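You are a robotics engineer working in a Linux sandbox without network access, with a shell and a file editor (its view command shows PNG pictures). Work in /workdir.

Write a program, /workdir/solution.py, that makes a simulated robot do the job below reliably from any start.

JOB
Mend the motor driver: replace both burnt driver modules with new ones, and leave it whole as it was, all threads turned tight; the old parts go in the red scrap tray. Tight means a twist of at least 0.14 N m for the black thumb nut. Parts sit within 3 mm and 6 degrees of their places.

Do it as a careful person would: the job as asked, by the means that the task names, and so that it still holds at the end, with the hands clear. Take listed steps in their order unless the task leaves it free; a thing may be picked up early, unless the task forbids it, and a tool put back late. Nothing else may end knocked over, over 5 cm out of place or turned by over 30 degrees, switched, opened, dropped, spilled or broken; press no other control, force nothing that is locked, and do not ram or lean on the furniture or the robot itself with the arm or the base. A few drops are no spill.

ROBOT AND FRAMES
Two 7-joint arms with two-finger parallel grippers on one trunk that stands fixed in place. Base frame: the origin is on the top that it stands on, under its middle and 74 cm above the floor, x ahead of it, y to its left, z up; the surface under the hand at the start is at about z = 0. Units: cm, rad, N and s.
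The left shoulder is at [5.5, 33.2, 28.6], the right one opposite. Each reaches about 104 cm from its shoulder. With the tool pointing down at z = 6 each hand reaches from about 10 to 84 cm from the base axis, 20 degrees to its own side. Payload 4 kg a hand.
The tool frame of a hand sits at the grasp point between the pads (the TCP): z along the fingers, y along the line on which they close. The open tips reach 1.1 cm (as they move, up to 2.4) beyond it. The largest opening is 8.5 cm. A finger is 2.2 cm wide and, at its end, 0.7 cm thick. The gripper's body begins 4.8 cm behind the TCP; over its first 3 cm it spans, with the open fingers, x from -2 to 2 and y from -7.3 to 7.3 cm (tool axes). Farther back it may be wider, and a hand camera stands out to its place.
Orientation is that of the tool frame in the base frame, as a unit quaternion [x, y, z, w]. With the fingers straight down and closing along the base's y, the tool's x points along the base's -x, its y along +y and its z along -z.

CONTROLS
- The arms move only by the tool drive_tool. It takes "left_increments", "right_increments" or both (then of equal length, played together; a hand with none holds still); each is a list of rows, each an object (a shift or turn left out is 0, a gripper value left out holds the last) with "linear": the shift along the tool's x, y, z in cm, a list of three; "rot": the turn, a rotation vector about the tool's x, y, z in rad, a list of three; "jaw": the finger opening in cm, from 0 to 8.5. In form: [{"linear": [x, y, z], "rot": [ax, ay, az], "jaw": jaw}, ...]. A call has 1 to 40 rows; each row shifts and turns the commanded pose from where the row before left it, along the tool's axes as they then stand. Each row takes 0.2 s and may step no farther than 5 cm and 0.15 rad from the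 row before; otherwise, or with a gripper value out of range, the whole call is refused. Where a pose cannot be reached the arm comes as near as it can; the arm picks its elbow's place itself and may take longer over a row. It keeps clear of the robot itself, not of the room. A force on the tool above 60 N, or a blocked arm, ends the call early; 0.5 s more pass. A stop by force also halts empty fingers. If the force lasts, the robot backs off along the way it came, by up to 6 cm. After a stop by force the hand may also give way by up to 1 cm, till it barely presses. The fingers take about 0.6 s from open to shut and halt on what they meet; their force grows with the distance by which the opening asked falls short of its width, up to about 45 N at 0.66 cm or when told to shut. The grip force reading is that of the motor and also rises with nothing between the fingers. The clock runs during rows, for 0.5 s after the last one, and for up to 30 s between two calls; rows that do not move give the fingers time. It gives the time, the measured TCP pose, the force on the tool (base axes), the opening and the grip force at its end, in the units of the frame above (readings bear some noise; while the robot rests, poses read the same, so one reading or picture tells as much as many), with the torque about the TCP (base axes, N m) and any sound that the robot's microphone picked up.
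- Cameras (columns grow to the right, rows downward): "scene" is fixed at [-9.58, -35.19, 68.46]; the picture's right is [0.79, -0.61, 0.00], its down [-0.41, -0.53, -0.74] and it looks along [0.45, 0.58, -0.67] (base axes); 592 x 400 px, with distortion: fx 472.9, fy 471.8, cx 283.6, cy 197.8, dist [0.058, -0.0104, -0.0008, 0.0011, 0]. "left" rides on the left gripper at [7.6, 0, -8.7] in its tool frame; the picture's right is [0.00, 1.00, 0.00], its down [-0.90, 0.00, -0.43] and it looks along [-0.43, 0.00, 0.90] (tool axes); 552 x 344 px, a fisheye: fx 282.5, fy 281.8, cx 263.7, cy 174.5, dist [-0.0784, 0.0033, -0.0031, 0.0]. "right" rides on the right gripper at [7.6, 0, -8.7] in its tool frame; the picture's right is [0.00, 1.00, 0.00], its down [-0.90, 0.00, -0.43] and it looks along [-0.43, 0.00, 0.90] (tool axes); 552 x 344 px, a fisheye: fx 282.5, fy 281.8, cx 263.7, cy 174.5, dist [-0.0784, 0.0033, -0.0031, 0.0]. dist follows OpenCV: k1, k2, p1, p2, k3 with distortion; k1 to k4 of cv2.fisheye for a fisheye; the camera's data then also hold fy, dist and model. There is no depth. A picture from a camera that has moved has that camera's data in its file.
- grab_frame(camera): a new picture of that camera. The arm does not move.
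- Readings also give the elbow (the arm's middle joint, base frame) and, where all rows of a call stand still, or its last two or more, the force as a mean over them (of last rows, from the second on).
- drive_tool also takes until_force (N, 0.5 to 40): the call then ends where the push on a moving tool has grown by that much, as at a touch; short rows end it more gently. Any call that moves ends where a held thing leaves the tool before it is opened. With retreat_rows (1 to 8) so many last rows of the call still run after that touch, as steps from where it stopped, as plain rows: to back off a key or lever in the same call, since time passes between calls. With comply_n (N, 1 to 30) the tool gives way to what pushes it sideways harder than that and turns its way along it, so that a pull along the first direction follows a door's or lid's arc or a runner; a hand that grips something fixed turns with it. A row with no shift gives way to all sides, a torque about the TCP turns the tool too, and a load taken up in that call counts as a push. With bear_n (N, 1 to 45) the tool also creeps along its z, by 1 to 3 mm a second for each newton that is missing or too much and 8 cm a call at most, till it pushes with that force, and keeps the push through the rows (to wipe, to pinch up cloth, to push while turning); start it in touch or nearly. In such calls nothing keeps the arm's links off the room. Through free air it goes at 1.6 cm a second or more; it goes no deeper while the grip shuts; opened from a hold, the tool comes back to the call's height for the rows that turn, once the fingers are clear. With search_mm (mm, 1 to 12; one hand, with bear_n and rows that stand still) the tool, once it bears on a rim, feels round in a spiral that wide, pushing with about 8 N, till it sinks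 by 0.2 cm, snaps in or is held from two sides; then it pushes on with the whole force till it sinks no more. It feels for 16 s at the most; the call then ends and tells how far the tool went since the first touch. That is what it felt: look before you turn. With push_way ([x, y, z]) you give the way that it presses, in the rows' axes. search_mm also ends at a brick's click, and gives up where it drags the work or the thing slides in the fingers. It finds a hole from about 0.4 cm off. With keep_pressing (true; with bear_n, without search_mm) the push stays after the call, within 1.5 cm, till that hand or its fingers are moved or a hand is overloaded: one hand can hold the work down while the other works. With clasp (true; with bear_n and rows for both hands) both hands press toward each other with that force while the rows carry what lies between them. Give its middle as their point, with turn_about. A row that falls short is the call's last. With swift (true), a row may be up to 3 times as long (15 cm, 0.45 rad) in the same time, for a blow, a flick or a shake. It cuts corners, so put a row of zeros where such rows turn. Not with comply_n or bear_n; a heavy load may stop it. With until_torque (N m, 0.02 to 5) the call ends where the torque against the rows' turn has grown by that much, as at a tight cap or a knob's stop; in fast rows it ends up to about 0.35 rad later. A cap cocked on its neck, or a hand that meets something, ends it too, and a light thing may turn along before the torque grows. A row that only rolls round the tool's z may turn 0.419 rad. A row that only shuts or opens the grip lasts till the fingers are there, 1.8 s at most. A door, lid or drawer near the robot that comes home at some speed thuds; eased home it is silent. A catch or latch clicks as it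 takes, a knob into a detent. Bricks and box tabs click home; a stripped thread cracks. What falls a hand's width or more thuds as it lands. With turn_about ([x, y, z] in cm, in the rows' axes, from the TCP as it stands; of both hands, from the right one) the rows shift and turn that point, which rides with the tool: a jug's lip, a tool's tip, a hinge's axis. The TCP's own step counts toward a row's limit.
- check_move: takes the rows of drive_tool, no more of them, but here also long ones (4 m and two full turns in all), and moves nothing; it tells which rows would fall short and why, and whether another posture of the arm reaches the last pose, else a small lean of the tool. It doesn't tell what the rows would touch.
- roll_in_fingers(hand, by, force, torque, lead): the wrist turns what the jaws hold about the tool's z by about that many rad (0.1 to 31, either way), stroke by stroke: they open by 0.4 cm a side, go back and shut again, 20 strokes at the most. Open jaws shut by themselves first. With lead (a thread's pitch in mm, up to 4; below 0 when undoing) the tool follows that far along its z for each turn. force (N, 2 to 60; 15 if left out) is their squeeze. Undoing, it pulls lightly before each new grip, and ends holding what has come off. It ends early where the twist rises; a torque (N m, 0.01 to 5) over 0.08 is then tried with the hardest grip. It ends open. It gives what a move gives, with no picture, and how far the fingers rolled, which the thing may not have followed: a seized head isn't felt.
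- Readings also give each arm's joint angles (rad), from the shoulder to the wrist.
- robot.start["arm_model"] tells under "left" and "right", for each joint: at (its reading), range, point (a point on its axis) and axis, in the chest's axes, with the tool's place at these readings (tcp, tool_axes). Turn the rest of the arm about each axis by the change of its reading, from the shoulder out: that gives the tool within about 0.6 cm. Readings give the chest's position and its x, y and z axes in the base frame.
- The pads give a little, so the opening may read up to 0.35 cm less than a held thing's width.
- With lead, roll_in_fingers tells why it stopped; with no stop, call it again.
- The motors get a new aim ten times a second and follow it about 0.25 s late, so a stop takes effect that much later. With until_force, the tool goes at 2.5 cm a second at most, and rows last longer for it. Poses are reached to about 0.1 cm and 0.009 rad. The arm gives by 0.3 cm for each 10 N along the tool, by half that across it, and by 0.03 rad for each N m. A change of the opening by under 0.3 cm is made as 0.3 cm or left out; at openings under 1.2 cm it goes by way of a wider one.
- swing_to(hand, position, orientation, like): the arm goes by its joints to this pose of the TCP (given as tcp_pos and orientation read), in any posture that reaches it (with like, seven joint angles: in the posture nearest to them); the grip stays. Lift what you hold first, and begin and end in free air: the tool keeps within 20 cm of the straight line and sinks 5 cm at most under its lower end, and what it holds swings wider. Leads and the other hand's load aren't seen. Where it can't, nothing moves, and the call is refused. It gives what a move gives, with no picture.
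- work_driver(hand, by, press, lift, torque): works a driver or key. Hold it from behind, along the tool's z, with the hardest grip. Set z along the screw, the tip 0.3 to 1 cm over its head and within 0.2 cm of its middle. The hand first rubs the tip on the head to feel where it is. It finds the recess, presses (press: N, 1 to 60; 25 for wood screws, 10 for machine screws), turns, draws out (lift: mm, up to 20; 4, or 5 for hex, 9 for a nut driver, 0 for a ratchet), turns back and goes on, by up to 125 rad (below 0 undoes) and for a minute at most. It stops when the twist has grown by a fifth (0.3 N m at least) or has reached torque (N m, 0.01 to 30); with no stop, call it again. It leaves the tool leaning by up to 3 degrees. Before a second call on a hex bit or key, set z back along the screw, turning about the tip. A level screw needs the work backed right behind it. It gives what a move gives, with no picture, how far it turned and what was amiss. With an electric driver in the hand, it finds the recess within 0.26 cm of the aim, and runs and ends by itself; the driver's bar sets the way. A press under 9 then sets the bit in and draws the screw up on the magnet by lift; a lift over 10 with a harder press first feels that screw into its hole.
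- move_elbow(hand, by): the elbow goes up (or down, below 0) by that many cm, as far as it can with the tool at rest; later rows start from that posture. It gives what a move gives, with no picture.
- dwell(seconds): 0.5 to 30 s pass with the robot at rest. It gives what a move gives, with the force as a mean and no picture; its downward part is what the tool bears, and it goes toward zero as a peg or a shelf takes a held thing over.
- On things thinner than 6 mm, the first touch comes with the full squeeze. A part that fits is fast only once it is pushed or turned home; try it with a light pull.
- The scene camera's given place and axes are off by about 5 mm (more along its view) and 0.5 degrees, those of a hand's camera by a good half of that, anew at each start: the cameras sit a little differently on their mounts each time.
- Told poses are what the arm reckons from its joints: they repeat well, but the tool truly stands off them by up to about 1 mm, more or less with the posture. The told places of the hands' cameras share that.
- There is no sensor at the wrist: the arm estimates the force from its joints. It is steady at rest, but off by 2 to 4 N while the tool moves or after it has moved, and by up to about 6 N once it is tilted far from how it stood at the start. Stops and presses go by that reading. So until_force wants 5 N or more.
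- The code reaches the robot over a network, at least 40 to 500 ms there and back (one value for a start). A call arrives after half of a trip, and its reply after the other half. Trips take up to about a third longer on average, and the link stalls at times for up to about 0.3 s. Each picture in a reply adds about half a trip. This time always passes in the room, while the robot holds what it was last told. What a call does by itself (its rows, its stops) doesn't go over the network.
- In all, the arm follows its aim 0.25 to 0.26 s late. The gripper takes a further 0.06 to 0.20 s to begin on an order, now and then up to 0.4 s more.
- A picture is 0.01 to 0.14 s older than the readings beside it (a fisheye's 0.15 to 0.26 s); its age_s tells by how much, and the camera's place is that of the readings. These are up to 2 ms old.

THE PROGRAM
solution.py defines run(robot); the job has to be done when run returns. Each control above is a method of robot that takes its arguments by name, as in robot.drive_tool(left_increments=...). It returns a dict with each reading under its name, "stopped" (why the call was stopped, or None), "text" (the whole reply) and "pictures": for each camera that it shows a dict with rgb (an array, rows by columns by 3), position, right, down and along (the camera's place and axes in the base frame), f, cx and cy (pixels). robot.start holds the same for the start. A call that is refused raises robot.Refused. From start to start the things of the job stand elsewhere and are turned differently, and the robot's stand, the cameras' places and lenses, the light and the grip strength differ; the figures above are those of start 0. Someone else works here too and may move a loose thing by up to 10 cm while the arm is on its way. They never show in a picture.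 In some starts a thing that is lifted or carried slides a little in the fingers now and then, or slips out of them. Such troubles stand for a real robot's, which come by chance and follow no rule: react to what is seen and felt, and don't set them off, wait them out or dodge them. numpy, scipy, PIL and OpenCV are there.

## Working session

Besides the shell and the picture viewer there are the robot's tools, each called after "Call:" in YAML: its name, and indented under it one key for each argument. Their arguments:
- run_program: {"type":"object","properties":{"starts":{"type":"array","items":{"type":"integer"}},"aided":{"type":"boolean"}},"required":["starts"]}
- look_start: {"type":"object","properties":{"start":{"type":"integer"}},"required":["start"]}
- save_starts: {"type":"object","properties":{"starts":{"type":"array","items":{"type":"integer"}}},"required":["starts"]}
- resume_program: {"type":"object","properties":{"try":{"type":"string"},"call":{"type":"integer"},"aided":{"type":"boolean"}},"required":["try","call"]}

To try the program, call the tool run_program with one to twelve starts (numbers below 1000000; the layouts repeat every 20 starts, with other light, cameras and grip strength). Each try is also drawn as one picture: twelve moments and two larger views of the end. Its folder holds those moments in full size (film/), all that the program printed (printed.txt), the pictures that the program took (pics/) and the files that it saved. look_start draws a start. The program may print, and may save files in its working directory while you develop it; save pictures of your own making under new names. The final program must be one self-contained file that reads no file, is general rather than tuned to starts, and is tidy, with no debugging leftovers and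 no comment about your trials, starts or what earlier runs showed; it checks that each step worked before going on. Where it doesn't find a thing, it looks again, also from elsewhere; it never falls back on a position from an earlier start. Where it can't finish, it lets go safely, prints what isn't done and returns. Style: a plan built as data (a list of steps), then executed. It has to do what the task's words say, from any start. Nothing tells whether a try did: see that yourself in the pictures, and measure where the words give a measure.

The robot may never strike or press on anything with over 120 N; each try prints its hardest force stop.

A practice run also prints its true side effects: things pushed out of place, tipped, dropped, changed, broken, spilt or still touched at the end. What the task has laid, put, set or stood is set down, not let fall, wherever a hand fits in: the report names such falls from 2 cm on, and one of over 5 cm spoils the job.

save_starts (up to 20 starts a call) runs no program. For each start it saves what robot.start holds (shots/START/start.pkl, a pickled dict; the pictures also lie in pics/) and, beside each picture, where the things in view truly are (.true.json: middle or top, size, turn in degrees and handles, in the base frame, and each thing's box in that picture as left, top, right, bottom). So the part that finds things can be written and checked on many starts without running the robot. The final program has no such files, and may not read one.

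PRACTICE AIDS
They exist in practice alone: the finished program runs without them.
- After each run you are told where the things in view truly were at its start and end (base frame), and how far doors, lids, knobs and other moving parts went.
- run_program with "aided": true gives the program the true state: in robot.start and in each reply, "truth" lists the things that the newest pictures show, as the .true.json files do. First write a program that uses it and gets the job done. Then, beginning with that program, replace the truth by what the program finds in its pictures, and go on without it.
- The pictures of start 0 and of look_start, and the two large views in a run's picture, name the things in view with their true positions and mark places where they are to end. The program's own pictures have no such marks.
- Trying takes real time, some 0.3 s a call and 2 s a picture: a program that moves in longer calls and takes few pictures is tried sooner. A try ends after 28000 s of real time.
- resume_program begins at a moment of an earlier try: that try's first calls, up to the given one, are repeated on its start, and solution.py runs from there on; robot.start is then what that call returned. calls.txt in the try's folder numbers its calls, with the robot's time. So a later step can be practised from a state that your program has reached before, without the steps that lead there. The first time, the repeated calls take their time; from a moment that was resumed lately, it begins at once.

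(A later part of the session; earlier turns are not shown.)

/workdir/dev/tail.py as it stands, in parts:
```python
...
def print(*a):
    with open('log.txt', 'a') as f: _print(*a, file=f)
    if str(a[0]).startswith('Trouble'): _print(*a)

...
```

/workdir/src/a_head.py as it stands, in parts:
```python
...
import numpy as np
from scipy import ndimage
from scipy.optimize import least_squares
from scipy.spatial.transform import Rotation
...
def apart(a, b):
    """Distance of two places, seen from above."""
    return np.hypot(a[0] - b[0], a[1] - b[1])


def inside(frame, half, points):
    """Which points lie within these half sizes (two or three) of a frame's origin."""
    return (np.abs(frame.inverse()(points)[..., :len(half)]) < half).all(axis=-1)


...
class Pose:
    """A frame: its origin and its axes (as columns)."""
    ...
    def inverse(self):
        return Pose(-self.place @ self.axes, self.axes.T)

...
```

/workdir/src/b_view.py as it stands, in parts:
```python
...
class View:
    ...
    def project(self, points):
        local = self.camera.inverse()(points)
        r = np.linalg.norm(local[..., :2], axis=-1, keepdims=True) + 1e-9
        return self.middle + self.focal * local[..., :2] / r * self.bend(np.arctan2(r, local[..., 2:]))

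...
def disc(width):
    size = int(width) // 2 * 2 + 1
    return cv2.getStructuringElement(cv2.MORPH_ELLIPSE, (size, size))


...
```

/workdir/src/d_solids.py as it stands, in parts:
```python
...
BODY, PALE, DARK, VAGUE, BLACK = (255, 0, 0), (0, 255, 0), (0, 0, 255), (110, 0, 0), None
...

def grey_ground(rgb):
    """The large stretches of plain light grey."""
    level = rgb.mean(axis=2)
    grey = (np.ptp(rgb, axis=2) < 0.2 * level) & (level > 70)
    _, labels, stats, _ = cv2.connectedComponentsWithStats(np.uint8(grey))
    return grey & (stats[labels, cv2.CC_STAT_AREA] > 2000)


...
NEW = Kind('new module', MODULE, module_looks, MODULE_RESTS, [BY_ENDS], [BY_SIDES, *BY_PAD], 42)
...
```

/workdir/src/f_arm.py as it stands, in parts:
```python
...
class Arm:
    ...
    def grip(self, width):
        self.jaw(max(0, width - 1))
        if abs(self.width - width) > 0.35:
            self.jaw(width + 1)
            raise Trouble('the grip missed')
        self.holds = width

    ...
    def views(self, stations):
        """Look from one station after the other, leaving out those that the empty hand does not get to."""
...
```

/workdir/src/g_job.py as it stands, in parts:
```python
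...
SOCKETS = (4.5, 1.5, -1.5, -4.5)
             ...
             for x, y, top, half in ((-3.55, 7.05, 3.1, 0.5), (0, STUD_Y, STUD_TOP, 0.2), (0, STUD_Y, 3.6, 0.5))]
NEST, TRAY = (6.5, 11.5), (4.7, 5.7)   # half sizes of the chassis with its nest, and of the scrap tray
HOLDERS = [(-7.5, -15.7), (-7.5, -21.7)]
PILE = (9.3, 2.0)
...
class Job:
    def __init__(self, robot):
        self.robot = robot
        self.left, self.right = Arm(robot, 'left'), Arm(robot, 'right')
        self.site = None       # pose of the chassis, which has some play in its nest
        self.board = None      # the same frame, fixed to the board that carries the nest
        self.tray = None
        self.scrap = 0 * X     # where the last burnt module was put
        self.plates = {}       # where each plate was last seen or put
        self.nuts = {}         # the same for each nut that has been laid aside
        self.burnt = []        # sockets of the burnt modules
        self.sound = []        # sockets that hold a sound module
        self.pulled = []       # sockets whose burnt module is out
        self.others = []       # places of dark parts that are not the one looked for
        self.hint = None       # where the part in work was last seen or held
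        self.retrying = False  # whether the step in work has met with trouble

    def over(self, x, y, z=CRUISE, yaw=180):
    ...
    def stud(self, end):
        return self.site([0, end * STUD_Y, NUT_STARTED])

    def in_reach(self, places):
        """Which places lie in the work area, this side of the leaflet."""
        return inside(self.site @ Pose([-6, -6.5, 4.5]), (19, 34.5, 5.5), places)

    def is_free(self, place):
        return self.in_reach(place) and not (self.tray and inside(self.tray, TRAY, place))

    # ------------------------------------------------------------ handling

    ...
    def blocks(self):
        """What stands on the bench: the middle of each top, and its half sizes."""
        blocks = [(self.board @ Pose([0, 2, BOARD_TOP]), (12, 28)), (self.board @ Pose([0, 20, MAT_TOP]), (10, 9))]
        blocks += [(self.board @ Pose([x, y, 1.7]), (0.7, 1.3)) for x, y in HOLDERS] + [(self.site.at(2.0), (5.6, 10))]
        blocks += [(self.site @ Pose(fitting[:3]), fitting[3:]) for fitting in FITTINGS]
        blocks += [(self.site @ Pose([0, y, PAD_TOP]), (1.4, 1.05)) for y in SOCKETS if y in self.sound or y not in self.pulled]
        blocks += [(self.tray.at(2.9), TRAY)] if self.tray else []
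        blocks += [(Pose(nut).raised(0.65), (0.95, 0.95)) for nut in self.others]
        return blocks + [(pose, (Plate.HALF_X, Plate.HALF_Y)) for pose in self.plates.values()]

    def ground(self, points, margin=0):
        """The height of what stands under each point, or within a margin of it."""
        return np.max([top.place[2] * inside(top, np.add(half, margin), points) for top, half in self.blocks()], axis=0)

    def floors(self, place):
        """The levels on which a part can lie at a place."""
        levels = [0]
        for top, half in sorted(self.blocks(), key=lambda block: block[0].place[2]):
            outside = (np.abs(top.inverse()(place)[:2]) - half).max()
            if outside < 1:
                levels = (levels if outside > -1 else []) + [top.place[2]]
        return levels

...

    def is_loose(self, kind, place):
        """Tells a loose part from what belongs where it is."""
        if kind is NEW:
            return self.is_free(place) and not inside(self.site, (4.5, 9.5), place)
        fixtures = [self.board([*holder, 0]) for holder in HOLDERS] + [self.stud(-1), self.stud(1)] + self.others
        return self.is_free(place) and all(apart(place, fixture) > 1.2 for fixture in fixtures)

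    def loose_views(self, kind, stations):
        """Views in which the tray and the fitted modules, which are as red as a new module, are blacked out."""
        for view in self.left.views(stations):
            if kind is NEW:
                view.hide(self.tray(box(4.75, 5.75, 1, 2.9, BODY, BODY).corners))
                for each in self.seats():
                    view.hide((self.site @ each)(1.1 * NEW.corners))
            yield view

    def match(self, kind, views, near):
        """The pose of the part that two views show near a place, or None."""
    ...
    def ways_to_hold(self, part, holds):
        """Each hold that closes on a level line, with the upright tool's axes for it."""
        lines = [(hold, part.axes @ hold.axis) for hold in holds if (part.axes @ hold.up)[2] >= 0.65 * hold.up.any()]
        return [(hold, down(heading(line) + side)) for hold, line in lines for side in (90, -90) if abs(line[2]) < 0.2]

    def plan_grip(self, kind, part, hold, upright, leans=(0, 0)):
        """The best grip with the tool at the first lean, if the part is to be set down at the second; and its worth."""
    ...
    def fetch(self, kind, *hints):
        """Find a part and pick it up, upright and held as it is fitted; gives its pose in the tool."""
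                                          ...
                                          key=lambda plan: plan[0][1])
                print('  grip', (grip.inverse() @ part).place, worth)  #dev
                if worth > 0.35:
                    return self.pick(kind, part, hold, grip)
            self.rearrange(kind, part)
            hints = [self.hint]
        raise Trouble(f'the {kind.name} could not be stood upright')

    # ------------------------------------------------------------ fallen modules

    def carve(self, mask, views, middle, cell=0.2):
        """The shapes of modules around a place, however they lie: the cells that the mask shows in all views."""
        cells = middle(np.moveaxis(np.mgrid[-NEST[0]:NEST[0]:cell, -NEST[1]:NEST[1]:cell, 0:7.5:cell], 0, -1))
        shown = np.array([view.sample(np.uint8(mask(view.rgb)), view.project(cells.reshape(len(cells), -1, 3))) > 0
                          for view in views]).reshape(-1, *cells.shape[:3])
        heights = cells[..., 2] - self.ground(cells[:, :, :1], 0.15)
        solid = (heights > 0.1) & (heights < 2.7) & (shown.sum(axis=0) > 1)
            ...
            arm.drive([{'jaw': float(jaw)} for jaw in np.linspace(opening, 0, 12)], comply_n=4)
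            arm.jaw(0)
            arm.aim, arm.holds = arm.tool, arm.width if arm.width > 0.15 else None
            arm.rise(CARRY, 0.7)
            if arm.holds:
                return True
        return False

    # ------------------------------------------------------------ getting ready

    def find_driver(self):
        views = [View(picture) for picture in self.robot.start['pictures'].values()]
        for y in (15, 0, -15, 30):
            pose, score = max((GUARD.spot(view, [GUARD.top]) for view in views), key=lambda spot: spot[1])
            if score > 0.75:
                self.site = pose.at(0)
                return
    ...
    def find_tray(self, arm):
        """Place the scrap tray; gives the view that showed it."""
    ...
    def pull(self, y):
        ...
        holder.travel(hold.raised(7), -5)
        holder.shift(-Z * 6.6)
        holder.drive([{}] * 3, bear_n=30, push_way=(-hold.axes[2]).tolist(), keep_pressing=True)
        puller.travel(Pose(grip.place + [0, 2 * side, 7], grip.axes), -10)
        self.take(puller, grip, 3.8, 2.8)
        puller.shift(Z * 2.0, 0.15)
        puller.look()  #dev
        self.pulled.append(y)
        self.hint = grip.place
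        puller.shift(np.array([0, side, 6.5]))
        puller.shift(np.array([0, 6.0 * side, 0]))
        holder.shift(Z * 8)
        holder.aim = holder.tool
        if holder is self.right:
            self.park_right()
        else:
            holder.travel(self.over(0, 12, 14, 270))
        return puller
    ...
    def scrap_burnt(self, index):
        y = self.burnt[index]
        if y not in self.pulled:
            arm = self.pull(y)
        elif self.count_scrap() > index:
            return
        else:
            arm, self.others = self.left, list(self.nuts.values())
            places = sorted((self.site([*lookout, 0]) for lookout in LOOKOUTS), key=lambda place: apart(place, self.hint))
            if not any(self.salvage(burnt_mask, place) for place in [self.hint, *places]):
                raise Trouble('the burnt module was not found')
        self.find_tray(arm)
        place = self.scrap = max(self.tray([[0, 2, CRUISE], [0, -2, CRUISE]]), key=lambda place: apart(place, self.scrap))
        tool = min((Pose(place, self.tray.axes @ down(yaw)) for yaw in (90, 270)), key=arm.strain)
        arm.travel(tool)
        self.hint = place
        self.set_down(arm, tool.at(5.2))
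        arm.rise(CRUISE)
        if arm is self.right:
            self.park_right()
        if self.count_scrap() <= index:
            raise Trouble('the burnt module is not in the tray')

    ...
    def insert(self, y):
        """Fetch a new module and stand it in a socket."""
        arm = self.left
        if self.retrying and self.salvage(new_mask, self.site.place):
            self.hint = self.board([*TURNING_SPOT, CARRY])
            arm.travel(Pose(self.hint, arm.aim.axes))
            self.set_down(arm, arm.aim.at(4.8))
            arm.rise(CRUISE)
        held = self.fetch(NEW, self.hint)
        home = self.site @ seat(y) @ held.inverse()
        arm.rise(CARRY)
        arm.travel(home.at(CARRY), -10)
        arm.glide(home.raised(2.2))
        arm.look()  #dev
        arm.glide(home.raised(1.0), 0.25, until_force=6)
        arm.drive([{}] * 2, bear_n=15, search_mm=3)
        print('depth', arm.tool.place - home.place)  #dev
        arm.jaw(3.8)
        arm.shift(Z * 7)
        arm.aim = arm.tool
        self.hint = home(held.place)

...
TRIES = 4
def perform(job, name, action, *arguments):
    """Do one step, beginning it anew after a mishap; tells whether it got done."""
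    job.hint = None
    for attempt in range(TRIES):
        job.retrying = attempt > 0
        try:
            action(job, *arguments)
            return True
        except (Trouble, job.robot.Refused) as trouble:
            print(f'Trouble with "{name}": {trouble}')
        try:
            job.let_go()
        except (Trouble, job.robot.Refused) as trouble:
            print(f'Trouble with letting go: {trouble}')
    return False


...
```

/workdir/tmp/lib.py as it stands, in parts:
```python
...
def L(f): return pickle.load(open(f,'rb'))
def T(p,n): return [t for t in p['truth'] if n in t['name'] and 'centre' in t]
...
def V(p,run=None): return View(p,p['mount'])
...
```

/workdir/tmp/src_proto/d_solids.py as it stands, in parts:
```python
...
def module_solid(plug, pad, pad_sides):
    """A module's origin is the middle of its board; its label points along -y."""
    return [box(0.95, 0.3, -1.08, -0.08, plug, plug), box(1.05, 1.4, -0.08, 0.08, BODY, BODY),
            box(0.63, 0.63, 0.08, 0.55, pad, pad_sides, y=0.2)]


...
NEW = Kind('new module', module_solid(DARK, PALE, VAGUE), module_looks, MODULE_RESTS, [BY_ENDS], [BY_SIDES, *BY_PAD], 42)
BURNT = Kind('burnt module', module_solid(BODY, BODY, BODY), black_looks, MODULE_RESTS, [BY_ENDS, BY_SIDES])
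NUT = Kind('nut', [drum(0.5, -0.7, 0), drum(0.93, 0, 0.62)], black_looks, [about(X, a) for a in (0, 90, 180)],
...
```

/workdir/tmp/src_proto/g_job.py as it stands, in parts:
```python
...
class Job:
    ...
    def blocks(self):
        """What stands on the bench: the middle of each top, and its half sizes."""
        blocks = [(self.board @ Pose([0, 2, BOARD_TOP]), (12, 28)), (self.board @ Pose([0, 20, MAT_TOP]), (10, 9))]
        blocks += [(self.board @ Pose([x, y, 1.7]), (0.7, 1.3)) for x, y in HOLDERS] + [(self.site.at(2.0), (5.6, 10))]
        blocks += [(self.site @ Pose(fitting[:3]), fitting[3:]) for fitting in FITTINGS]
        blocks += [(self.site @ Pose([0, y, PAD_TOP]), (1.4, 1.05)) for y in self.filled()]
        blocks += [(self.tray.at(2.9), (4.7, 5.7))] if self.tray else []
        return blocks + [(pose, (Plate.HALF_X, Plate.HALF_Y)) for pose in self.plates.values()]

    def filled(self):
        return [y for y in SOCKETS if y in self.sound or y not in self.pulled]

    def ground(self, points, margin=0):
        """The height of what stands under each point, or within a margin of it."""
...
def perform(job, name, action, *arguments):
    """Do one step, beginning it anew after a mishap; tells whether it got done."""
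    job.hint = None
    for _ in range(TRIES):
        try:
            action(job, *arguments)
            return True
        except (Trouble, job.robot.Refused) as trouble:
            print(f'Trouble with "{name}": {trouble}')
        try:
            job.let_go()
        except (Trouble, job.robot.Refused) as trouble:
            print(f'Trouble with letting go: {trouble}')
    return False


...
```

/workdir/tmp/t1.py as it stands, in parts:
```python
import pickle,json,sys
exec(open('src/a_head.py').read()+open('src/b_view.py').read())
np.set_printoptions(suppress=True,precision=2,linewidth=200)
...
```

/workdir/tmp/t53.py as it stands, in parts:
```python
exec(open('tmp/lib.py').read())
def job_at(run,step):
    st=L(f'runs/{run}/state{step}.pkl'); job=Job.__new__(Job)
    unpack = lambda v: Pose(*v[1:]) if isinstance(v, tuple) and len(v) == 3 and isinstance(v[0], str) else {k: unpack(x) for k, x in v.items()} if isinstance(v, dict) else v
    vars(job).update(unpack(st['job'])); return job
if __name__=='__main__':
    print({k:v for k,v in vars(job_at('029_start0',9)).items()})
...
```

```bash
cd /workdir && mkdir -p tmp/src_salvage && cp src/*.py tmp/src_salvage/ && python3 - <<'EOF'
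old31=open('tmp/src_v031/g_job.py').read()
s=open('src/a_head.py').read().replace("from scipy import ndimage\n","")
open('src/a_head.py','w').write(s)
s=open('tmp/src_v031/d_solids.py').read()
s=s.replace('''def grey_ground(rgb):
''','''def burnt_looks(rgb):
    """A burnt module is dark brown or black; its edge and its shiny faces may lie next to that."""
    r, g, b = cv2.split(cv2.GaussianBlur(rgb, (0, 0), 0.8))
    brown = (r < 110) & (r - g > 0.14 * (r + 10)) & (r - g < 0.5 * (r + 10))
    black = (np.maximum(r, g) < 42) & (np.maximum(g, b) < r + 12)
    surely = cv2.morphologyEx(cv2.morphologyEx(np.float32(brown | black), cv2.MORPH_CLOSE, disc(7)), cv2.MORPH_OPEN, disc(7))
    possibly = np.maximum(surely, cv2.dilate(surely, disc(15)) * ((r > np.maximum(g, b) - 6) & (r - g < 45) & (b < 85)))
    return np.dstack([surely, *[cv2.morphologyEx(possibly, cv2.MORPH_CLOSE, disc(5))] * 3])


def grey_ground(rgb):
''')
s=s.replace("module_solid(BODY, BODY, BODY), black_looks,","module_solid(BODY, BODY, BODY), burnt_looks,")
open('src/d_solids.py','w').write(s)

s=open('src/g_job.py').read()
a=s.index('    # ------------------------------------------------------------ fallen modules'); b=s.index('    # ------------------------------------------------------------ getting ready')
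s=s[:a]+s[b:]
a=s.index('    def ground(self'); b=s.index('    def floors(self'); s=s[:a]+s[b:]
s=s.replace("NEST, TRAY = (6.5, 11.5), (4.7, 5.7)   # half sizes of the chassis with its nest, and of the scrap tray\n","TRAY = (4.7, 5.7)                  # half sizes of the scrap tray\n")
s=s.replace('''
    def is_free(self, place):
        return self.in_reach(place) and not (self.tray and inside(self.tray, TRAY, place))
''','')
a=s.index('    def is_loose('); b=s.index('    def loose_views(')
s=s[:a]+'''    def is_loose(self, kind, place):
        """Tells a loose part from what belongs where it is."""
        fixtures = [self.site([0, y, 0]) for y in self.filled() if place[2] < 5]
        if kind is not NEW:
            fixtures += [self.board([*holder, 0]) for holder in HOLDERS] + [self.stud(-1), self.stud(1)] + self.others
        in_tray = self.tray and inside(self.tray, TRAY, place)
        return self.in_reach(place) and not in_tray and all(apart(place, fixture) > 1.2 for fixture in fixtures)

'''+s[b:]
s=s.replace("(1.4, 1.05)) for y in SOCKETS if y in self.sound or y not in self.pulled]","(1.4, 1.05)) for y in self.filled()]")
s=s.replace('''    def in_reach(self''','''    def filled(self):
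        return [y for y in SOCKETS if y in self.sound or y not in self.pulled]

    def in_reach(self''')
a=s.index("            arm, self.others = self.left, list(self.nuts.values())"); b=s.index("        self.find_tray(arm)\n        place = self.scrap")
s=s[:a]+old31[old31.index("            arm, self.others = self.left, list(self.nuts.values())"):old31.index("        self.find_tray(arm)\n        place = self.scrap")]+s[b:]
s=s.replace("        self.hint = grip.place\n","")
a=s.index("        if self.retrying and"); b=s.index("        held = self.fetch(NEW, self.hint)"); s=s[:a]+s[b:]
s=s.replace("        self.retrying = False  # whether the step in work has met with trouble\n","").replace("    for attempt in range(TRIES):\n        job.retrying = attempt > 0\n","    for _ in range(TRIES):\n")
open('src/g_job.py','w').write(s)
EOF
diff tmp/src_v031/g_job.py src/g_job.py
cat > tmp/t56.py <<'EOF'
exec(open('tmp/t53.py').read().split("if __name__")[0])
from multiprocessing import Pool
# sets of views of a fallen burnt module
SETS=[('031_start23',11,(295,297)),('031_start26',9,(185,187,190)),('031_start27',11,(285,287)),('031_start4',9,(182,184,187))]
def auto(run,step):
    fs=sorted(glob.glob(f'runs/{run}/p*.pkl')); groups={}
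    for f in fs:
        p=L(f)
        if p['width']<8 or p['tcp'][2]>13 or 'site' not in p: continue
        site=Pose(*p['site']); ts=[t for t in T(p,'burnt') if apart(site.inverse()(t['centre']),[0,-4.45])>0.4]
        if len(ts)!=1 or apart(ts[0]['centre'],p['tcp'])>10: continue
        u=V(p).project(np.array(ts[0]['centre']))
        if 40<u[1]<215 and 120<u[0]<420: groups.setdefault(tuple(ts[0]['centre']),[]).append(int(f[-7:-4]))
    return [(run,step,tuple(ns[:3])) for c,ns in groups.items() if len(ns)>1]
def one(c):
    run,step,ns=c; job=job_at(run if run[:3]=='031' else '029_start0',step); job.pulled.append(job.burnt[int(step==11)]); job.others=list(job.nuts.values())
    ps=[L(f'runs/{run}/p{n:03d}.pkl') for n in ns]; job.site=Pose(*ps[0]['site']); views=[V(p) for p in ps]
    t=min((t for t in T(ps[0],'burnt') if apart(job.site.inverse()(t['centre']),[0,-4.45])>0.4),key=lambda t:apart(t['centre'],ps[0]['tcp']))
    near=np.array(t['centre'])+[0.7,-0.7,0]; t0=time.time(); pose=None
    for a,b in [(0,1),(0,2),(1,2)][:1 if len(ns)<3 else 3]:
        pose=job.match(BURNT,[views[a],views[b]],near)
        if pose is not None: break
    row=[]
    for v in (views+views)[:3]:
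        im=v.rgb*1.4
        if pose is not None:
            for pr in BURNT.solid: cv2.polylines(im,[cv2.convexHull(np.int32(v.project(pose(pr.corners))))],True,(0,255,0))
        u=v.project(np.array(t['centre'])).astype(int); r=45
        row.append(cv2.resize(cv2.copyMakeBorder(im,r,r,r,r,0)[u[1]:u[1]+2*r,u[0]:u[0]+2*r],None,fx=1.7,fy=1.7))
    msg=f"{run} {ns} truth {job.site.inverse()(t['centre']).round(1)} tilt {t['tilt']} -> "
    if pose is not None:
        plans=[(job.plan_grip(BURNT,pose,h,u)[1],h.width) for h,u in job.ways_to_hold(pose,BURNT.holds)]
        msg+=f"{(pose([0,0,-0.26])-t['centre']).round(1)} tilt {pose.tilt:.0f} plans {np.round(plans,2).tolist()}"
    return msg+f' {time.time()-t0:.0f}s',np.uint8(np.hstack(row).clip(0,255))
class A:
    def strain(s,*a): return 0
Job.left=A()
if __name__=='__main__':
    cs=SETS+auto('033_start0',9)+auto('034_start0',9)[:2]
    for r in sys.argv[1:]: cs+=auto(r,9)
    with Pool(2) as Pl: out=Pl.map(one,cs)
    for r,_ in out: print('>>',r)
    ims=[im for _,im in out]; ims+=[ims[0]*0]*(-len(ims)%3)
    cv2.imwrite('tmp/v.png',np.vstack([np.hstack(ims[i:i+3]) for i in range(0,len(ims),3)])[...,::-1])
EOF
python3 tmp/t56.py | cut -c1-170
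```

```text
11a12,16
> # What stands on the chassis, as (x, y, top, half x, half y): terminals, sockets, capacitors, studs and their feet.
> FITTINGS = [(3.95, 0, 2.85, 0.45, 5.8), *((0, y, 2.9, 0.5, 1.05) for y in SOCKETS)]
> FITTINGS += [(x, end * y, top, half, half) for end in (-1, 1)
>              for x, y, top, half in ((-3.55, 7.05, 3.1, 0.5), (0, STUD_Y, STUD_TOP, 0.2), (0, STUD_Y, 3.6, 0.5))]
> TRAY = (4.7, 5.7)                  # half sizes of the scrap tray
45a51,57
>     def filled(self):
>         return [y for y in SOCKETS if y in self.sound or y not in self.pulled]
> 
>     def in_reach(self, places):
>         """Which places lie in the work area, this side of the leaflet."""
>         return inside(self.site @ Pose([-6, -6.5, 4.5]), (19, 34.5, 5.5), places)
> 
57c69
<     def set_down(self, arm, pose, opening):
---
>     def set_down(self, arm, pose):
60,61c72,73
<         arm.shift(-Z * 3.5, 0.2, until_force=7)
<         arm.jaw(opening)
---
>         arm.shift(-Z * 4.0, 0.2, until_force=7)
>         arm.jaw(arm.holds + 1.1)
83c95,98
<         blocks += [(self.tray.at(2.9), (4.7, 5.7))] if self.tray else []
---
>         blocks += [(self.site @ Pose(fitting[:3]), fitting[3:]) for fitting in FITTINGS]
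>         blocks += [(self.site @ Pose([0, y, PAD_TOP]), (1.4, 1.05)) for y in self.filled()]
>         blocks += [(self.tray.at(2.9), TRAY)] if self.tray else []
>         blocks += [(Pose(nut).raised(0.65), (0.95, 0.95)) for nut in self.others]
109,110c124
<         x, y, z = self.site.inverse()(place)
<         fixtures = [self.site([0, y, 0]) for y in SOCKETS if y in self.sound or y not in self.pulled] * int(z < 5)
---
>         fixtures = [self.site([0, y, 0]) for y in self.filled() if place[2] < 5]
113,115c127,128
<         in_tray = self.tray and (np.abs(self.tray.inverse()(place)[:2]) < (4.7, 5.7)).all()
<         return (-25 < x < 13 and -41 < y < 28 and -1 < z < 10 and not in_tray
<                 and all(apart(place, fixture) > 1.2 for fixture in fixtures))
---
>         in_tray = self.tray and inside(self.tray, TRAY, place)
>         return self.in_reach(place) and not in_tray and all(apart(place, fixture) > 1.2 for fixture in fixtures)
239c252
<         self.set_down(arm, end, hold.width + 1.2)
---
>         self.set_down(arm, end)
264c277
<             pose, score = max((GUARD.spot(view, GUARD.top) for view in views), key=lambda spot: spot[1])
---
>             pose, score = max((GUARD.spot(view, [GUARD.top]) for view in views), key=lambda spot: spot[1])
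290c303
<             guess, score = GUARD.spot(views[-1], GUARD.top)
---
>             guess, score = GUARD.spot(views[-1], [GUARD.top])
293c306
<             poses.append(GUARD.fit(views[-1], guess, SLIDE_AND_RISE, 0.75)[0])
---
>             poses.append(GUARD.fit(views[-1], guess, SLIDE_AND_RISE)[0])
365c378
<         self.set_down(arm, Pose(spot, arm.aim.axes) @ Pose(-held.place), 3.0)
---
>         self.set_down(arm, Pose(spot, arm.aim.axes) @ Pose(-held.place))
437,438c450,451
<         def best_spot(view):
<             return max((plate.spot(view, z) for z in (BOARD_TOP + plate.thickness, 5, 8)), key=lambda spot: spot[1])[0]
---
>         def spot(view):
>             return plate.spot(view, np.arange(2.0, 9), self.in_reach)[0]
440,445c453,457
<         def guesses():
<             yield self.plates[plate.name]
<             for view in self.left.views(self.over(x, y, 20) for x, y in [(-3, 0), *LOOKOUTS]):
<                 guess = best_spot(view)
<                 if apart(guess.place, self.site.place) < 28:
<                     yield guess
---
>         def fits(view, guess):
>             yield plate.fit(view, guess, SLIDE_AND_RISE)
>             guess = spot(view)
>             for lean in (0, 20, -20):
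>                 yield plate.fit(view, guess @ Pose(0 * X, about(Y, lean)), ANY_WAY)
448,452c460,463
<         for guess in guesses():
<             self.left.travel(self.above_plate(Pose(guess.place, about(Z, guess.yaw))))
<             view = self.left.look()
<             for start, free in ((guess, SLIDE_AND_RISE), (None, SLIDE_AND_RISE), (None, ANY_WAY)):
<                 pose, share = plate.fit(view, start or best_spot(view), free, 0.75)
---
>         overviews = self.left.views(self.over(x, y, 20) for x, y in [(0, 0), *LOOKOUTS])
>         for guess in chain([self.plates[plate.name]], map(spot, overviews)):
>             self.left.travel(self.off_the_shelf(self.above_plate(Pose(guess.place, about(Z, guess.yaw)))))
>             for pose, share in fits(self.left.look(), guess):
474c485
<             pose, share = plate.fit(view, arm.tool @ held, free, 0.75)
---
>             pose, share = plate.fit(view, arm.tool @ held, free)
486c497
<             self.set_down(arm, goal @ held.inverse(), 5.6)
---
>             self.set_down(arm, goal @ held.inverse())
623c634
<         self.set_down(arm, tool.at(4.2), 3.6)
---
>         self.set_down(arm, tool.at(5.2))
burnt module [33.578  1.453  2.614] [33.534  1.397  3.003] -40.433481506834156 41.99999999995801 2.0 0.4486497006440968
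burnt module [33.379  1.401  1.6  ] [33.41   1.215  2.058] -66.91979550051505 83.999999999916 1.0 0.3466007599794552
burnt module [30.248 17.07   2.605] [30.49  17.225  3.003] 156.1824396265121 41.99999999995801 2.0 0.18804019245423753
burnt module [24.082 12.369  1.482] [24.233 12.463  2.003] -166.3122185891316 41.999999999958 1.0000000000000002 0.04115616389768765
burnt module [32.048  7.718  9.197] [31.734  7.855  8.544] -113.6559943006338 41.99999999995801 7.540659780584897 0.7573721287479718
burnt module [31.159  8.635  2.84 ] [30.967  8.717  3.08 ] 161.4751390803118 0.0 2.0 0.06675376041930006
burnt module [39.574  5.832  1.6  ] [39.497  5.721  1.55 ] 29.558770649856477 179.99999999981998 1.0000000000000004 0.15690872334943745
burnt module [28.601 11.492  1.6  ] [29.131 10.789  3.003] 167.30393681566954 41.99999999995802 2.0 0.3904490929999839
burnt module [33.287 13.142  4.102] [32.847 13.071  3.08 ] 95.27379768381343 0.0 1.9999999999999998 0.2715095808020833
burnt module [34.589 18.993  3.167] [34.511 18.817  3.08 ] 171.60576360400574 0.0 2.0 0.24252439454075717
burnt module [38.171 20.659  8.21 ] [38.478 20.71   9.048] -70.60523957362746 41.99999999995799 8.044793019635387 0.803068135554463
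burnt module [34.325 17.426  1.6  ] [34.21  18.669  2.292] 2.42544107428251 179.99999999981998 1.742208722631929 0.25466148682734546
burnt module [32.124 23.524  2.89 ] [32.05  23.511  3.08 ] 75.38379270493964 0.0 2.0 0.21072762211513746
burnt module [32.467 23.688  3.074] [32.15 23.83  3.08] 59.48621172762116 0.0 2.0 0.43513423803130374
burnt module [32.418 23.958  1.6  ] [32.149 23.828  3.08 ] 59.315662736736506 0.0 2.0 0.4333031599043401
burnt module [31.732 23.111  1.6  ] [32.088 23.679  3.003] 41.324906451838665 41.999999999958014 1.9999999999999998 0.4890636637390574
>> 031_start23 (295, 297) truth [ 0.8 -6.6  3.3] tilt 142 -> [-0.3  0.  -0.5] tilt 42 plans [[0.77, 2.1], [0.77, 2.1]] 4s
>> 031_start26 (185, 187, 190) truth [-1.3  0.8  3. ] tilt 124 -> [ 0.7  0.3 -0.2] tilt 0 plans [[1.0, 2.8], [1.0, 2.8], [-5.8, 2.1], [-5.8, 2.1]] 5s
>> 031_start27 (285, 287) truth [ -0.2 -10.2   2.4] tilt 92 -> [ 0.1 -0.2 -0.4] tilt 84 plans [[0.19, 2.8], [0.19, 2.8]] 8s
>> 031_start4 (182, 184, 187) truth [-3.4  4.9  2.7] tilt 42 -> [0.2 0.1 0.1] tilt 42 plans [[-4.84, 2.1], [-4.84, 2.1]] 4s
>> 033_start0 (227, 229) truth [1.7 2.  3. ] tilt 142 -> [-0.6 -0.1 -0.2] tilt 0 plans [[-4.3, 2.8], [-4.3, 2.8], [-0.01, 2.1], [-0.01, 2.1]] 5s
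>> 033_start0 (335, 356, 358) truth [1.4 2.  3. ] tilt 126 -> [-0.6 -0.2 -0.4] tilt 180 plans [[-8.39, 2.8], [-8.39, 2.8], [-0.18, 2.1], [-0.18, 2.1]] 7s
>> 033_start0 (379, 386) truth [-9.3 -4.7  1.8] tilt 42 -> [0.2 0.1 0. ] tilt 42 plans [[0.81, 2.1], [0.81, 2.1]] 2s
>> 033_start0 (407, 409) truth [-2.5 -8.1  2.8] tilt 4 -> [ 0.1 -0.1  0. ] tilt 0 plans [[1.0, 2.8], [1.0, 2.8], [-0.61, 2.1], [-0.61, 2.1]] 6s
>> 033_start0 (426, 428) truth [-1.7 -6.7  2.7] tilt 42 ->  0s
>> 033_start0 (447, 487, 501) truth [  6.1 -10.6   1.8] tilt 42 -> [-0.  -0.6  0. ] tilt 180 plans [[-3.0, 2.8], [-3.0, 2.8], [0.47, 2.1], [0.47, 2.1]] 5s
>> 034_start0 (178, 180, 182) truth [-1.4  6.8  3. ] tilt 144 -> [ 0.1 -0.2 -0.2] tilt 0 plans [[-1.98, 2.8], [-1.98, 2.8], [-2.6, 2.1], [-2.6, 2.1]] 5s
>> 034_start0 (202, 204) truth [-1.3  7.1  3. ] tilt 132 ->  12s
```

View /workdir/tmp/v.png

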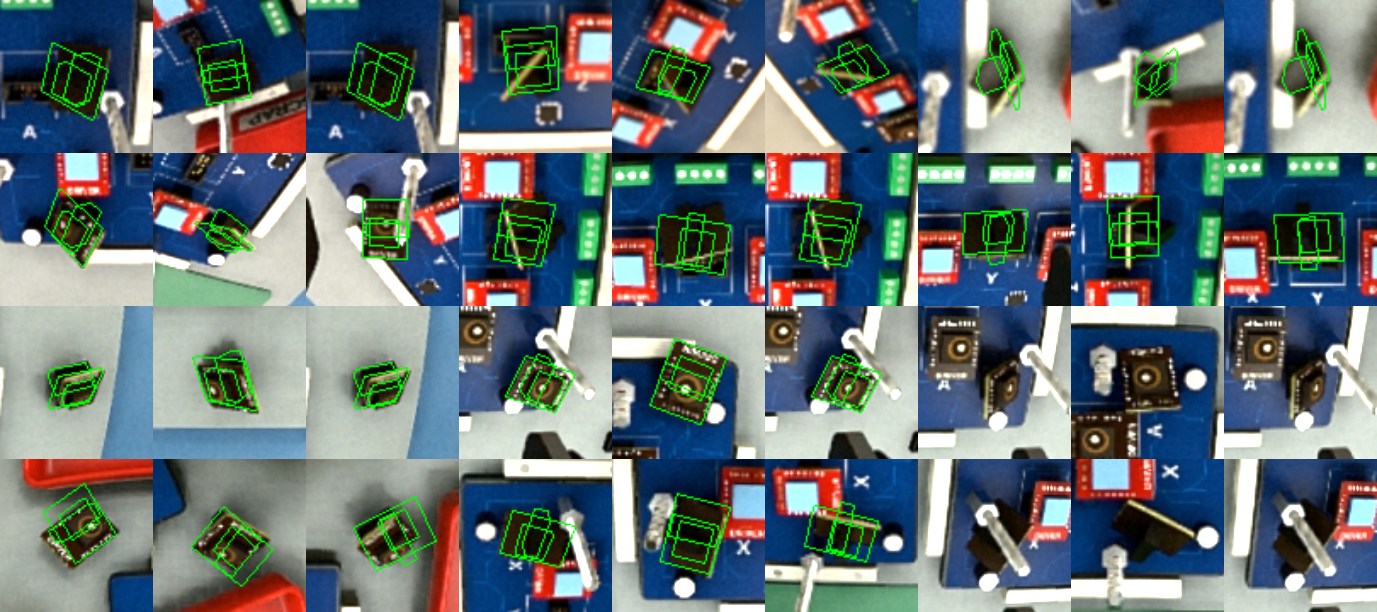

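```bash
cd /workdir && cp tmp/final/solution_032.py solution.py && wc -l src/*.py solution.py && cat build.py && diff -r tmp/src_v031 src | head -400
```

```text
   104 src/a_head.py
    67 src/b_view.py
   171 src/c_edges.py
   199 src/d_solids.py
   205 src/f_arm.py
   744 src/g_job.py
  1427 solution.py
  2917 total
"""build.py final | build.py dev [last] [run step]"""
import os, sys, glob, base64, pickle, re
src = ''.join(open(f).read() for f in sorted(glob.glob('/workdir/src/*.py')))
if sys.argv[1] == 'final':
    src = ''.join(l for l in src.splitlines(True) if not l.rstrip().endswith('#dev'))
else:
    last = sys.argv[2] if len(sys.argv) > 2 else 'None'
    state = None
    if len(sys.argv) > 3:
        raw = open(f'/workdir/runs/{sys.argv[3]}/state{sys.argv[4]}.pkl', 'rb').read(); state = base64.b64encode(raw)
        print('resume', sys.argv[3], 'call', pickle.loads(raw)['calls'])
    src += open('/workdir/dev/tail.py').read() + (open(os.environ['EXTRA']).read() if 'EXTRA' in os.environ else '') + f'\nLAST = {last}\nSTATE = {state!r}\nDROPS = {os.environ.get("DROPS")}\nSEED = {os.environ.get("SEED", 0)}\n'
compile(src, 'solution.py', 'exec')
open('/workdir/solution.py', 'w').write(src)
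diff -r tmp/src_v031/a_head.py src/a_head.py
7c7
< from itertools import product
---
> from itertools import chain, product
58a59,63
> 
> 
> def inside(frame, half, points):
>     """Which points lie within these half sizes (two or three) of a frame's origin."""
>     return (np.abs(frame.inverse()(points)[..., :len(half)]) < half).all(axis=-1)
diff -r tmp/src_v031/b_view.py src/b_view.py
41,42c41,42
<     def plan(self, image, z, cell):
<         """The image as a map of the level z, and the place of that map's first cell."""
---
>     def level(self, z, cell):
>         """A square grid of places at height z, around what the camera looks at."""
46c46
<         return self.sample(image, self.project(np.dstack([xs, ys, np.full_like(xs, z)]))), corner
---
>         return np.dstack([xs, ys, np.full_like(xs, z)])
50c50,51
<         plan, corner = self.plan(mask.astype(np.uint8), z, cell)
---
>         places = self.level(z, cell)
>         plan = self.sample(np.uint8(mask), self.project(places))
55c56
<             pose = Pose([*(corner + np.array(middle) * cell), z], about(Z, wrap(degrees + 90 * (a > b), 180)))
---
>             pose = Pose(places[0, 0] + flat(middle) * cell, about(Z, wrap(degrees + 90 * (a > b), 180)))
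diff -r tmp/src_v031/c_edges.py src/c_edges.py
52a53
>     repeat = 0 * X                              # the step by which its pattern repeats
64,65c65,70
<     def fit(self, view, guess, free, doubt=0.0):
<         """Fit the plate, beginning at several places within `doubt` of the guess: its patterns repeat."""
---
>     def fit(self, view, guess, free, doubt=0.75):
>         """Fit the plate from several places within `doubt` of the guess, then try the next repeats of its pattern."""
>         def best_of(starts):
>             return max((fit_edges(view, image, start, marks, (0.34, 0.34, 0.25, 0.16), free) for start in starts),
>                        key=lambda fit: fit[1])
> 
70,85c75,94
<         starts.sort(key=lambda start: -Edges(view, image, start, marks, 0.25).share(start))
<         return max((fit_edges(view, image, start, marks, (0.34, 0.34, 0.25, 0.16), free) for start in starts[:8]),
<                    key=lambda fit: fit[1])
< 
<     def spot(self, view, z, cell=0.25):
<         """Where on the level z the view looks most like this plate, and how much."""
<         plan, corner = view.plan(self.feature(view), z, cell)
<         grid = np.dstack(np.meshgrid(*[np.arange(-40, 41) * cell] * 2))
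<         best = (Pose([0, 0, z]), -np.inf)
<         for yaw in range(-90, 90, 3):
<             pattern = self.pattern(*np.abs(grid @ about(Z, yaw)[:2, :2]).transpose(2, 0, 1)).astype(np.float32)
<             pattern = np.where(pattern > 0, pattern / pattern[pattern > 0].sum(), -pattern / pattern[pattern < 0].sum())
<             _, score, _, cells = cv2.minMaxLoc(cv2.matchTemplate(plan, pattern, cv2.TM_CCORR))
<             if score > best[1]:
<                 best = (Pose([*(corner + (np.array(cells) + 40) * cell), z], about(Z, yaw)), score)
<         return best
---
>         pose, share = best_of(sorted(starts, key=lambda start: -Edges(view, image, start, marks, 0.25).share(start))[:8])
>         while True:
>             hopped, better = best_of(pose @ Pose(count * self.repeat) for count in (-2, -1, 1, 2))
>             if better <= share:
>                 return pose, share
>             pose, share = hopped, better
> 
>     def spot(self, view, levels, allowed=lambda places: places[..., 0] > 0, cell=0.25):
>         """Where on these levels, among the allowed places, the view looks most like this plate, and how much."""
>         grid, feature, spots = np.dstack(np.meshgrid(*[np.arange(-40, 41) * cell] * 2)), self.feature(view), []
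>         for z in levels:
>             places = view.level(z, cell)
>             plan, middles = view.sample(feature, view.project(places)), places[40:-40, 40:-40]
>             mask = np.uint8(allowed(middles))
>             for yaw in range(-90, 90, 3):
>                 pattern = self.pattern(*np.abs(grid @ about(Z, yaw)[:2, :2]).transpose(2, 0, 1)).astype(np.float32)
>                 pattern = np.where(pattern > 0, pattern / pattern[pattern > 0].sum(), -pattern / pattern[pattern < 0].sum())
>                 _, score, _, best = cv2.minMaxLoc(cv2.matchTemplate(plan, pattern, cv2.TM_CCORR), mask)
>                 spots.append((Pose(middles[best[::-1]], about(Z, yaw)), score))
>         return max(spots, key=lambda spot: spot[1])
90c99,100
<     SLOTS = np.arange(-9, 10) * 0.72
---
>     repeat = 0.72 * Y
>     SLOTS = np.arange(-9, 10) * repeat[1]
109a120
>     repeat = 4.575 * Y
112c123
<         return [(y * Y + 0.68 * spoke, spoke) for y in (-4.575, 0, 4.575) for spoke in spokes(20)]
---
>         return [(count * self.repeat + 0.68 * spoke, spoke) for count in (-1, 0, 1) for spoke in spokes(20)]
118c129
<         from_hub = np.hypot(x, np.minimum(y, np.abs(y - 4.575)))
---
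>         from_hub = np.hypot(x, np.minimum(y, np.abs(y - self.repeat[1])))
124c135,136
<     FINS = np.arange(-4, 5) * 0.5275
---
>     repeat = 0.5275 * X
>     FINS = np.arange(-4, 5) * repeat[0]
diff -r tmp/src_v031/d_solids.py src/d_solids.py
101a102,111
> def burnt_looks(rgb):
>     """A burnt module is dark brown or black; its edge and its shiny faces may lie next to that."""
>     r, g, b = cv2.split(cv2.GaussianBlur(rgb, (0, 0), 0.8))
>     brown = (r < 110) & (r - g > 0.14 * (r + 10)) & (r - g < 0.5 * (r + 10))
>     black = (np.maximum(r, g) < 42) & (np.maximum(g, b) < r + 12)
>     surely = cv2.morphologyEx(cv2.morphologyEx(np.float32(brown | black), cv2.MORPH_CLOSE, disc(7)), cv2.MORPH_OPEN, disc(7))
>     possibly = np.maximum(surely, cv2.dilate(surely, disc(15)) * ((r > np.maximum(g, b) - 6) & (r - g < 45) & (b < 85)))
>     return np.dstack([surely, *[cv2.morphologyEx(possibly, cv2.MORPH_CLOSE, disc(5))] * 3])
> 
> 
179c189
< BURNT = Kind('burnt module', module_solid(BODY, BODY, BODY), black_looks, MODULE_RESTS, [BY_ENDS, BY_SIDES])
---
> BURNT = Kind('burnt module', module_solid(BODY, BODY, BODY), burnt_looks, MODULE_RESTS, [BY_ENDS, BY_SIDES])
diff -r tmp/src_v031/g_job.py src/g_job.py
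11a12,16
> # What stands on the chassis, as (x, y, top, half x, half y): terminals, sockets, capacitors, studs and their feet.
> FITTINGS = [(3.95, 0, 2.85, 0.45, 5.8), *((0, y, 2.9, 0.5, 1.05) for y in SOCKETS)]
> FITTINGS += [(x, end * y, top, half, half) for end in (-1, 1)
>              for x, y, top, half in ((-3.55, 7.05, 3.1, 0.5), (0, STUD_Y, STUD_TOP, 0.2), (0, STUD_Y, 3.6, 0.5))]
> TRAY = (4.7, 5.7)                  # half sizes of the scrap tray
45a51,57
>     def filled(self):
>         return [y for y in SOCKETS if y in self.sound or y not in self.pulled]
> 
>     def in_reach(self, places):
>         """Which places lie in the work area, this side of the leaflet."""
>         return inside(self.site @ Pose([-6, -6.5, 4.5]), (19, 34.5, 5.5), places)
> 
57c69
<     def set_down(self, arm, pose, opening):
---
>     def set_down(self, arm, pose):
60,61c72,73
<         arm.shift(-Z * 3.5, 0.2, until_force=7)
<         arm.jaw(opening)
---
>         arm.shift(-Z * 4.0, 0.2, until_force=7)
>         arm.jaw(arm.holds + 1.1)
83c95,98
<         blocks += [(self.tray.at(2.9), (4.7, 5.7))] if self.tray else []
---
>         blocks += [(self.site @ Pose(fitting[:3]), fitting[3:]) for fitting in FITTINGS]
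>         blocks += [(self.site @ Pose([0, y, PAD_TOP]), (1.4, 1.05)) for y in self.filled()]
>         blocks += [(self.tray.at(2.9), TRAY)] if self.tray else []
>         blocks += [(Pose(nut).raised(0.65), (0.95, 0.95)) for nut in self.others]
109,110c124
<         x, y, z = self.site.inverse()(place)
<         fixtures = [self.site([0, y, 0]) for y in SOCKETS if y in self.sound or y not in self.pulled] * int(z < 5)
---
>         fixtures = [self.site([0, y, 0]) for y in self.filled() if place[2] < 5]
113,115c127,128
<         in_tray = self.tray and (np.abs(self.tray.inverse()(place)[:2]) < (4.7, 5.7)).all()
<         return (-25 < x < 13 and -41 < y < 28 and -1 < z < 10 and not in_tray
<                 and all(apart(place, fixture) > 1.2 for fixture in fixtures))
---
>         in_tray = self.tray and inside(self.tray, TRAY, place)
>         return self.in_reach(place) and not in_tray and all(apart(place, fixture) > 1.2 for fixture in fixtures)
239c252
<         self.set_down(arm, end, hold.width + 1.2)
---
>         self.set_down(arm, end)
264c277
<             pose, score = max((GUARD.spot(view, GUARD.top) for view in views), key=lambda spot: spot[1])
---
>             pose, score = max((GUARD.spot(view, [GUARD.top]) for view in views), key=lambda spot: spot[1])
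290c303
<             guess, score = GUARD.spot(views[-1], GUARD.top)
---
>             guess, score = GUARD.spot(views[-1], [GUARD.top])
293c306
<             poses.append(GUARD.fit(views[-1], guess, SLIDE_AND_RISE, 0.75)[0])
---
>             poses.append(GUARD.fit(views[-1], guess, SLIDE_AND_RISE)[0])
365c378
<         self.set_down(arm, Pose(spot, arm.aim.axes) @ Pose(-held.place), 3.0)
---
>         self.set_down(arm, Pose(spot, arm.aim.axes) @ Pose(-held.place))
437,438c450,451
<         def best_spot(view):
<             return max((plate.spot(view, z) for z in (BOARD_TOP + plate.thickness, 5, 8)), key=lambda spot: spot[1])[0]
---
>         def spot(view):
>             return plate.spot(view, np.arange(2.0, 9), self.in_reach)[0]
440,445c453,457
<         def guesses():
<             yield self.plates[plate.name]
<             for view in self.left.views(self.over(x, y, 20) for x, y in [(-3, 0), *LOOKOUTS]):
<                 guess = best_spot(view)
<                 if apart(guess.place, self.site.place) < 28:
<                     yield guess
---
>         def fits(view, guess):
>             yield plate.fit(view, guess, SLIDE_AND_RISE)
>             guess = spot(view)
>             for lean in (0, 20, -20):
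>                 yield plate.fit(view, guess @ Pose(0 * X, about(Y, lean)), ANY_WAY)
448,452c460,463
<         for guess in guesses():
<             self.left.travel(self.above_plate(Pose(guess.place, about(Z, guess.yaw))))
<             view = self.left.look()
<             for start, free in ((guess, SLIDE_AND_RISE), (None, SLIDE_AND_RISE), (None, ANY_WAY)):
<                 pose, share = plate.fit(view, start or best_spot(view), free, 0.75)
---
>         overviews = self.left.views(self.over(x, y, 20) for x, y in [(0, 0), *LOOKOUTS])
>         for guess in chain([self.plates[plate.name]], map(spot, overviews)):
>             self.left.travel(self.off_the_shelf(self.above_plate(Pose(guess.place, about(Z, guess.yaw)))))
>             for pose, share in fits(self.left.look(), guess):
474c485
<             pose, share = plate.fit(view, arm.tool @ held, free, 0.75)
---
>             pose, share = plate.fit(view, arm.tool @ held, free)
486c497
<             self.set_down(arm, goal @ held.inverse(), 5.6)
---
>             self.set_down(arm, goal @ held.inverse())
623c634
<         self.set_down(arm, tool.at(4.2), 3.6)
---
>         self.set_down(arm, tool.at(5.2))
```

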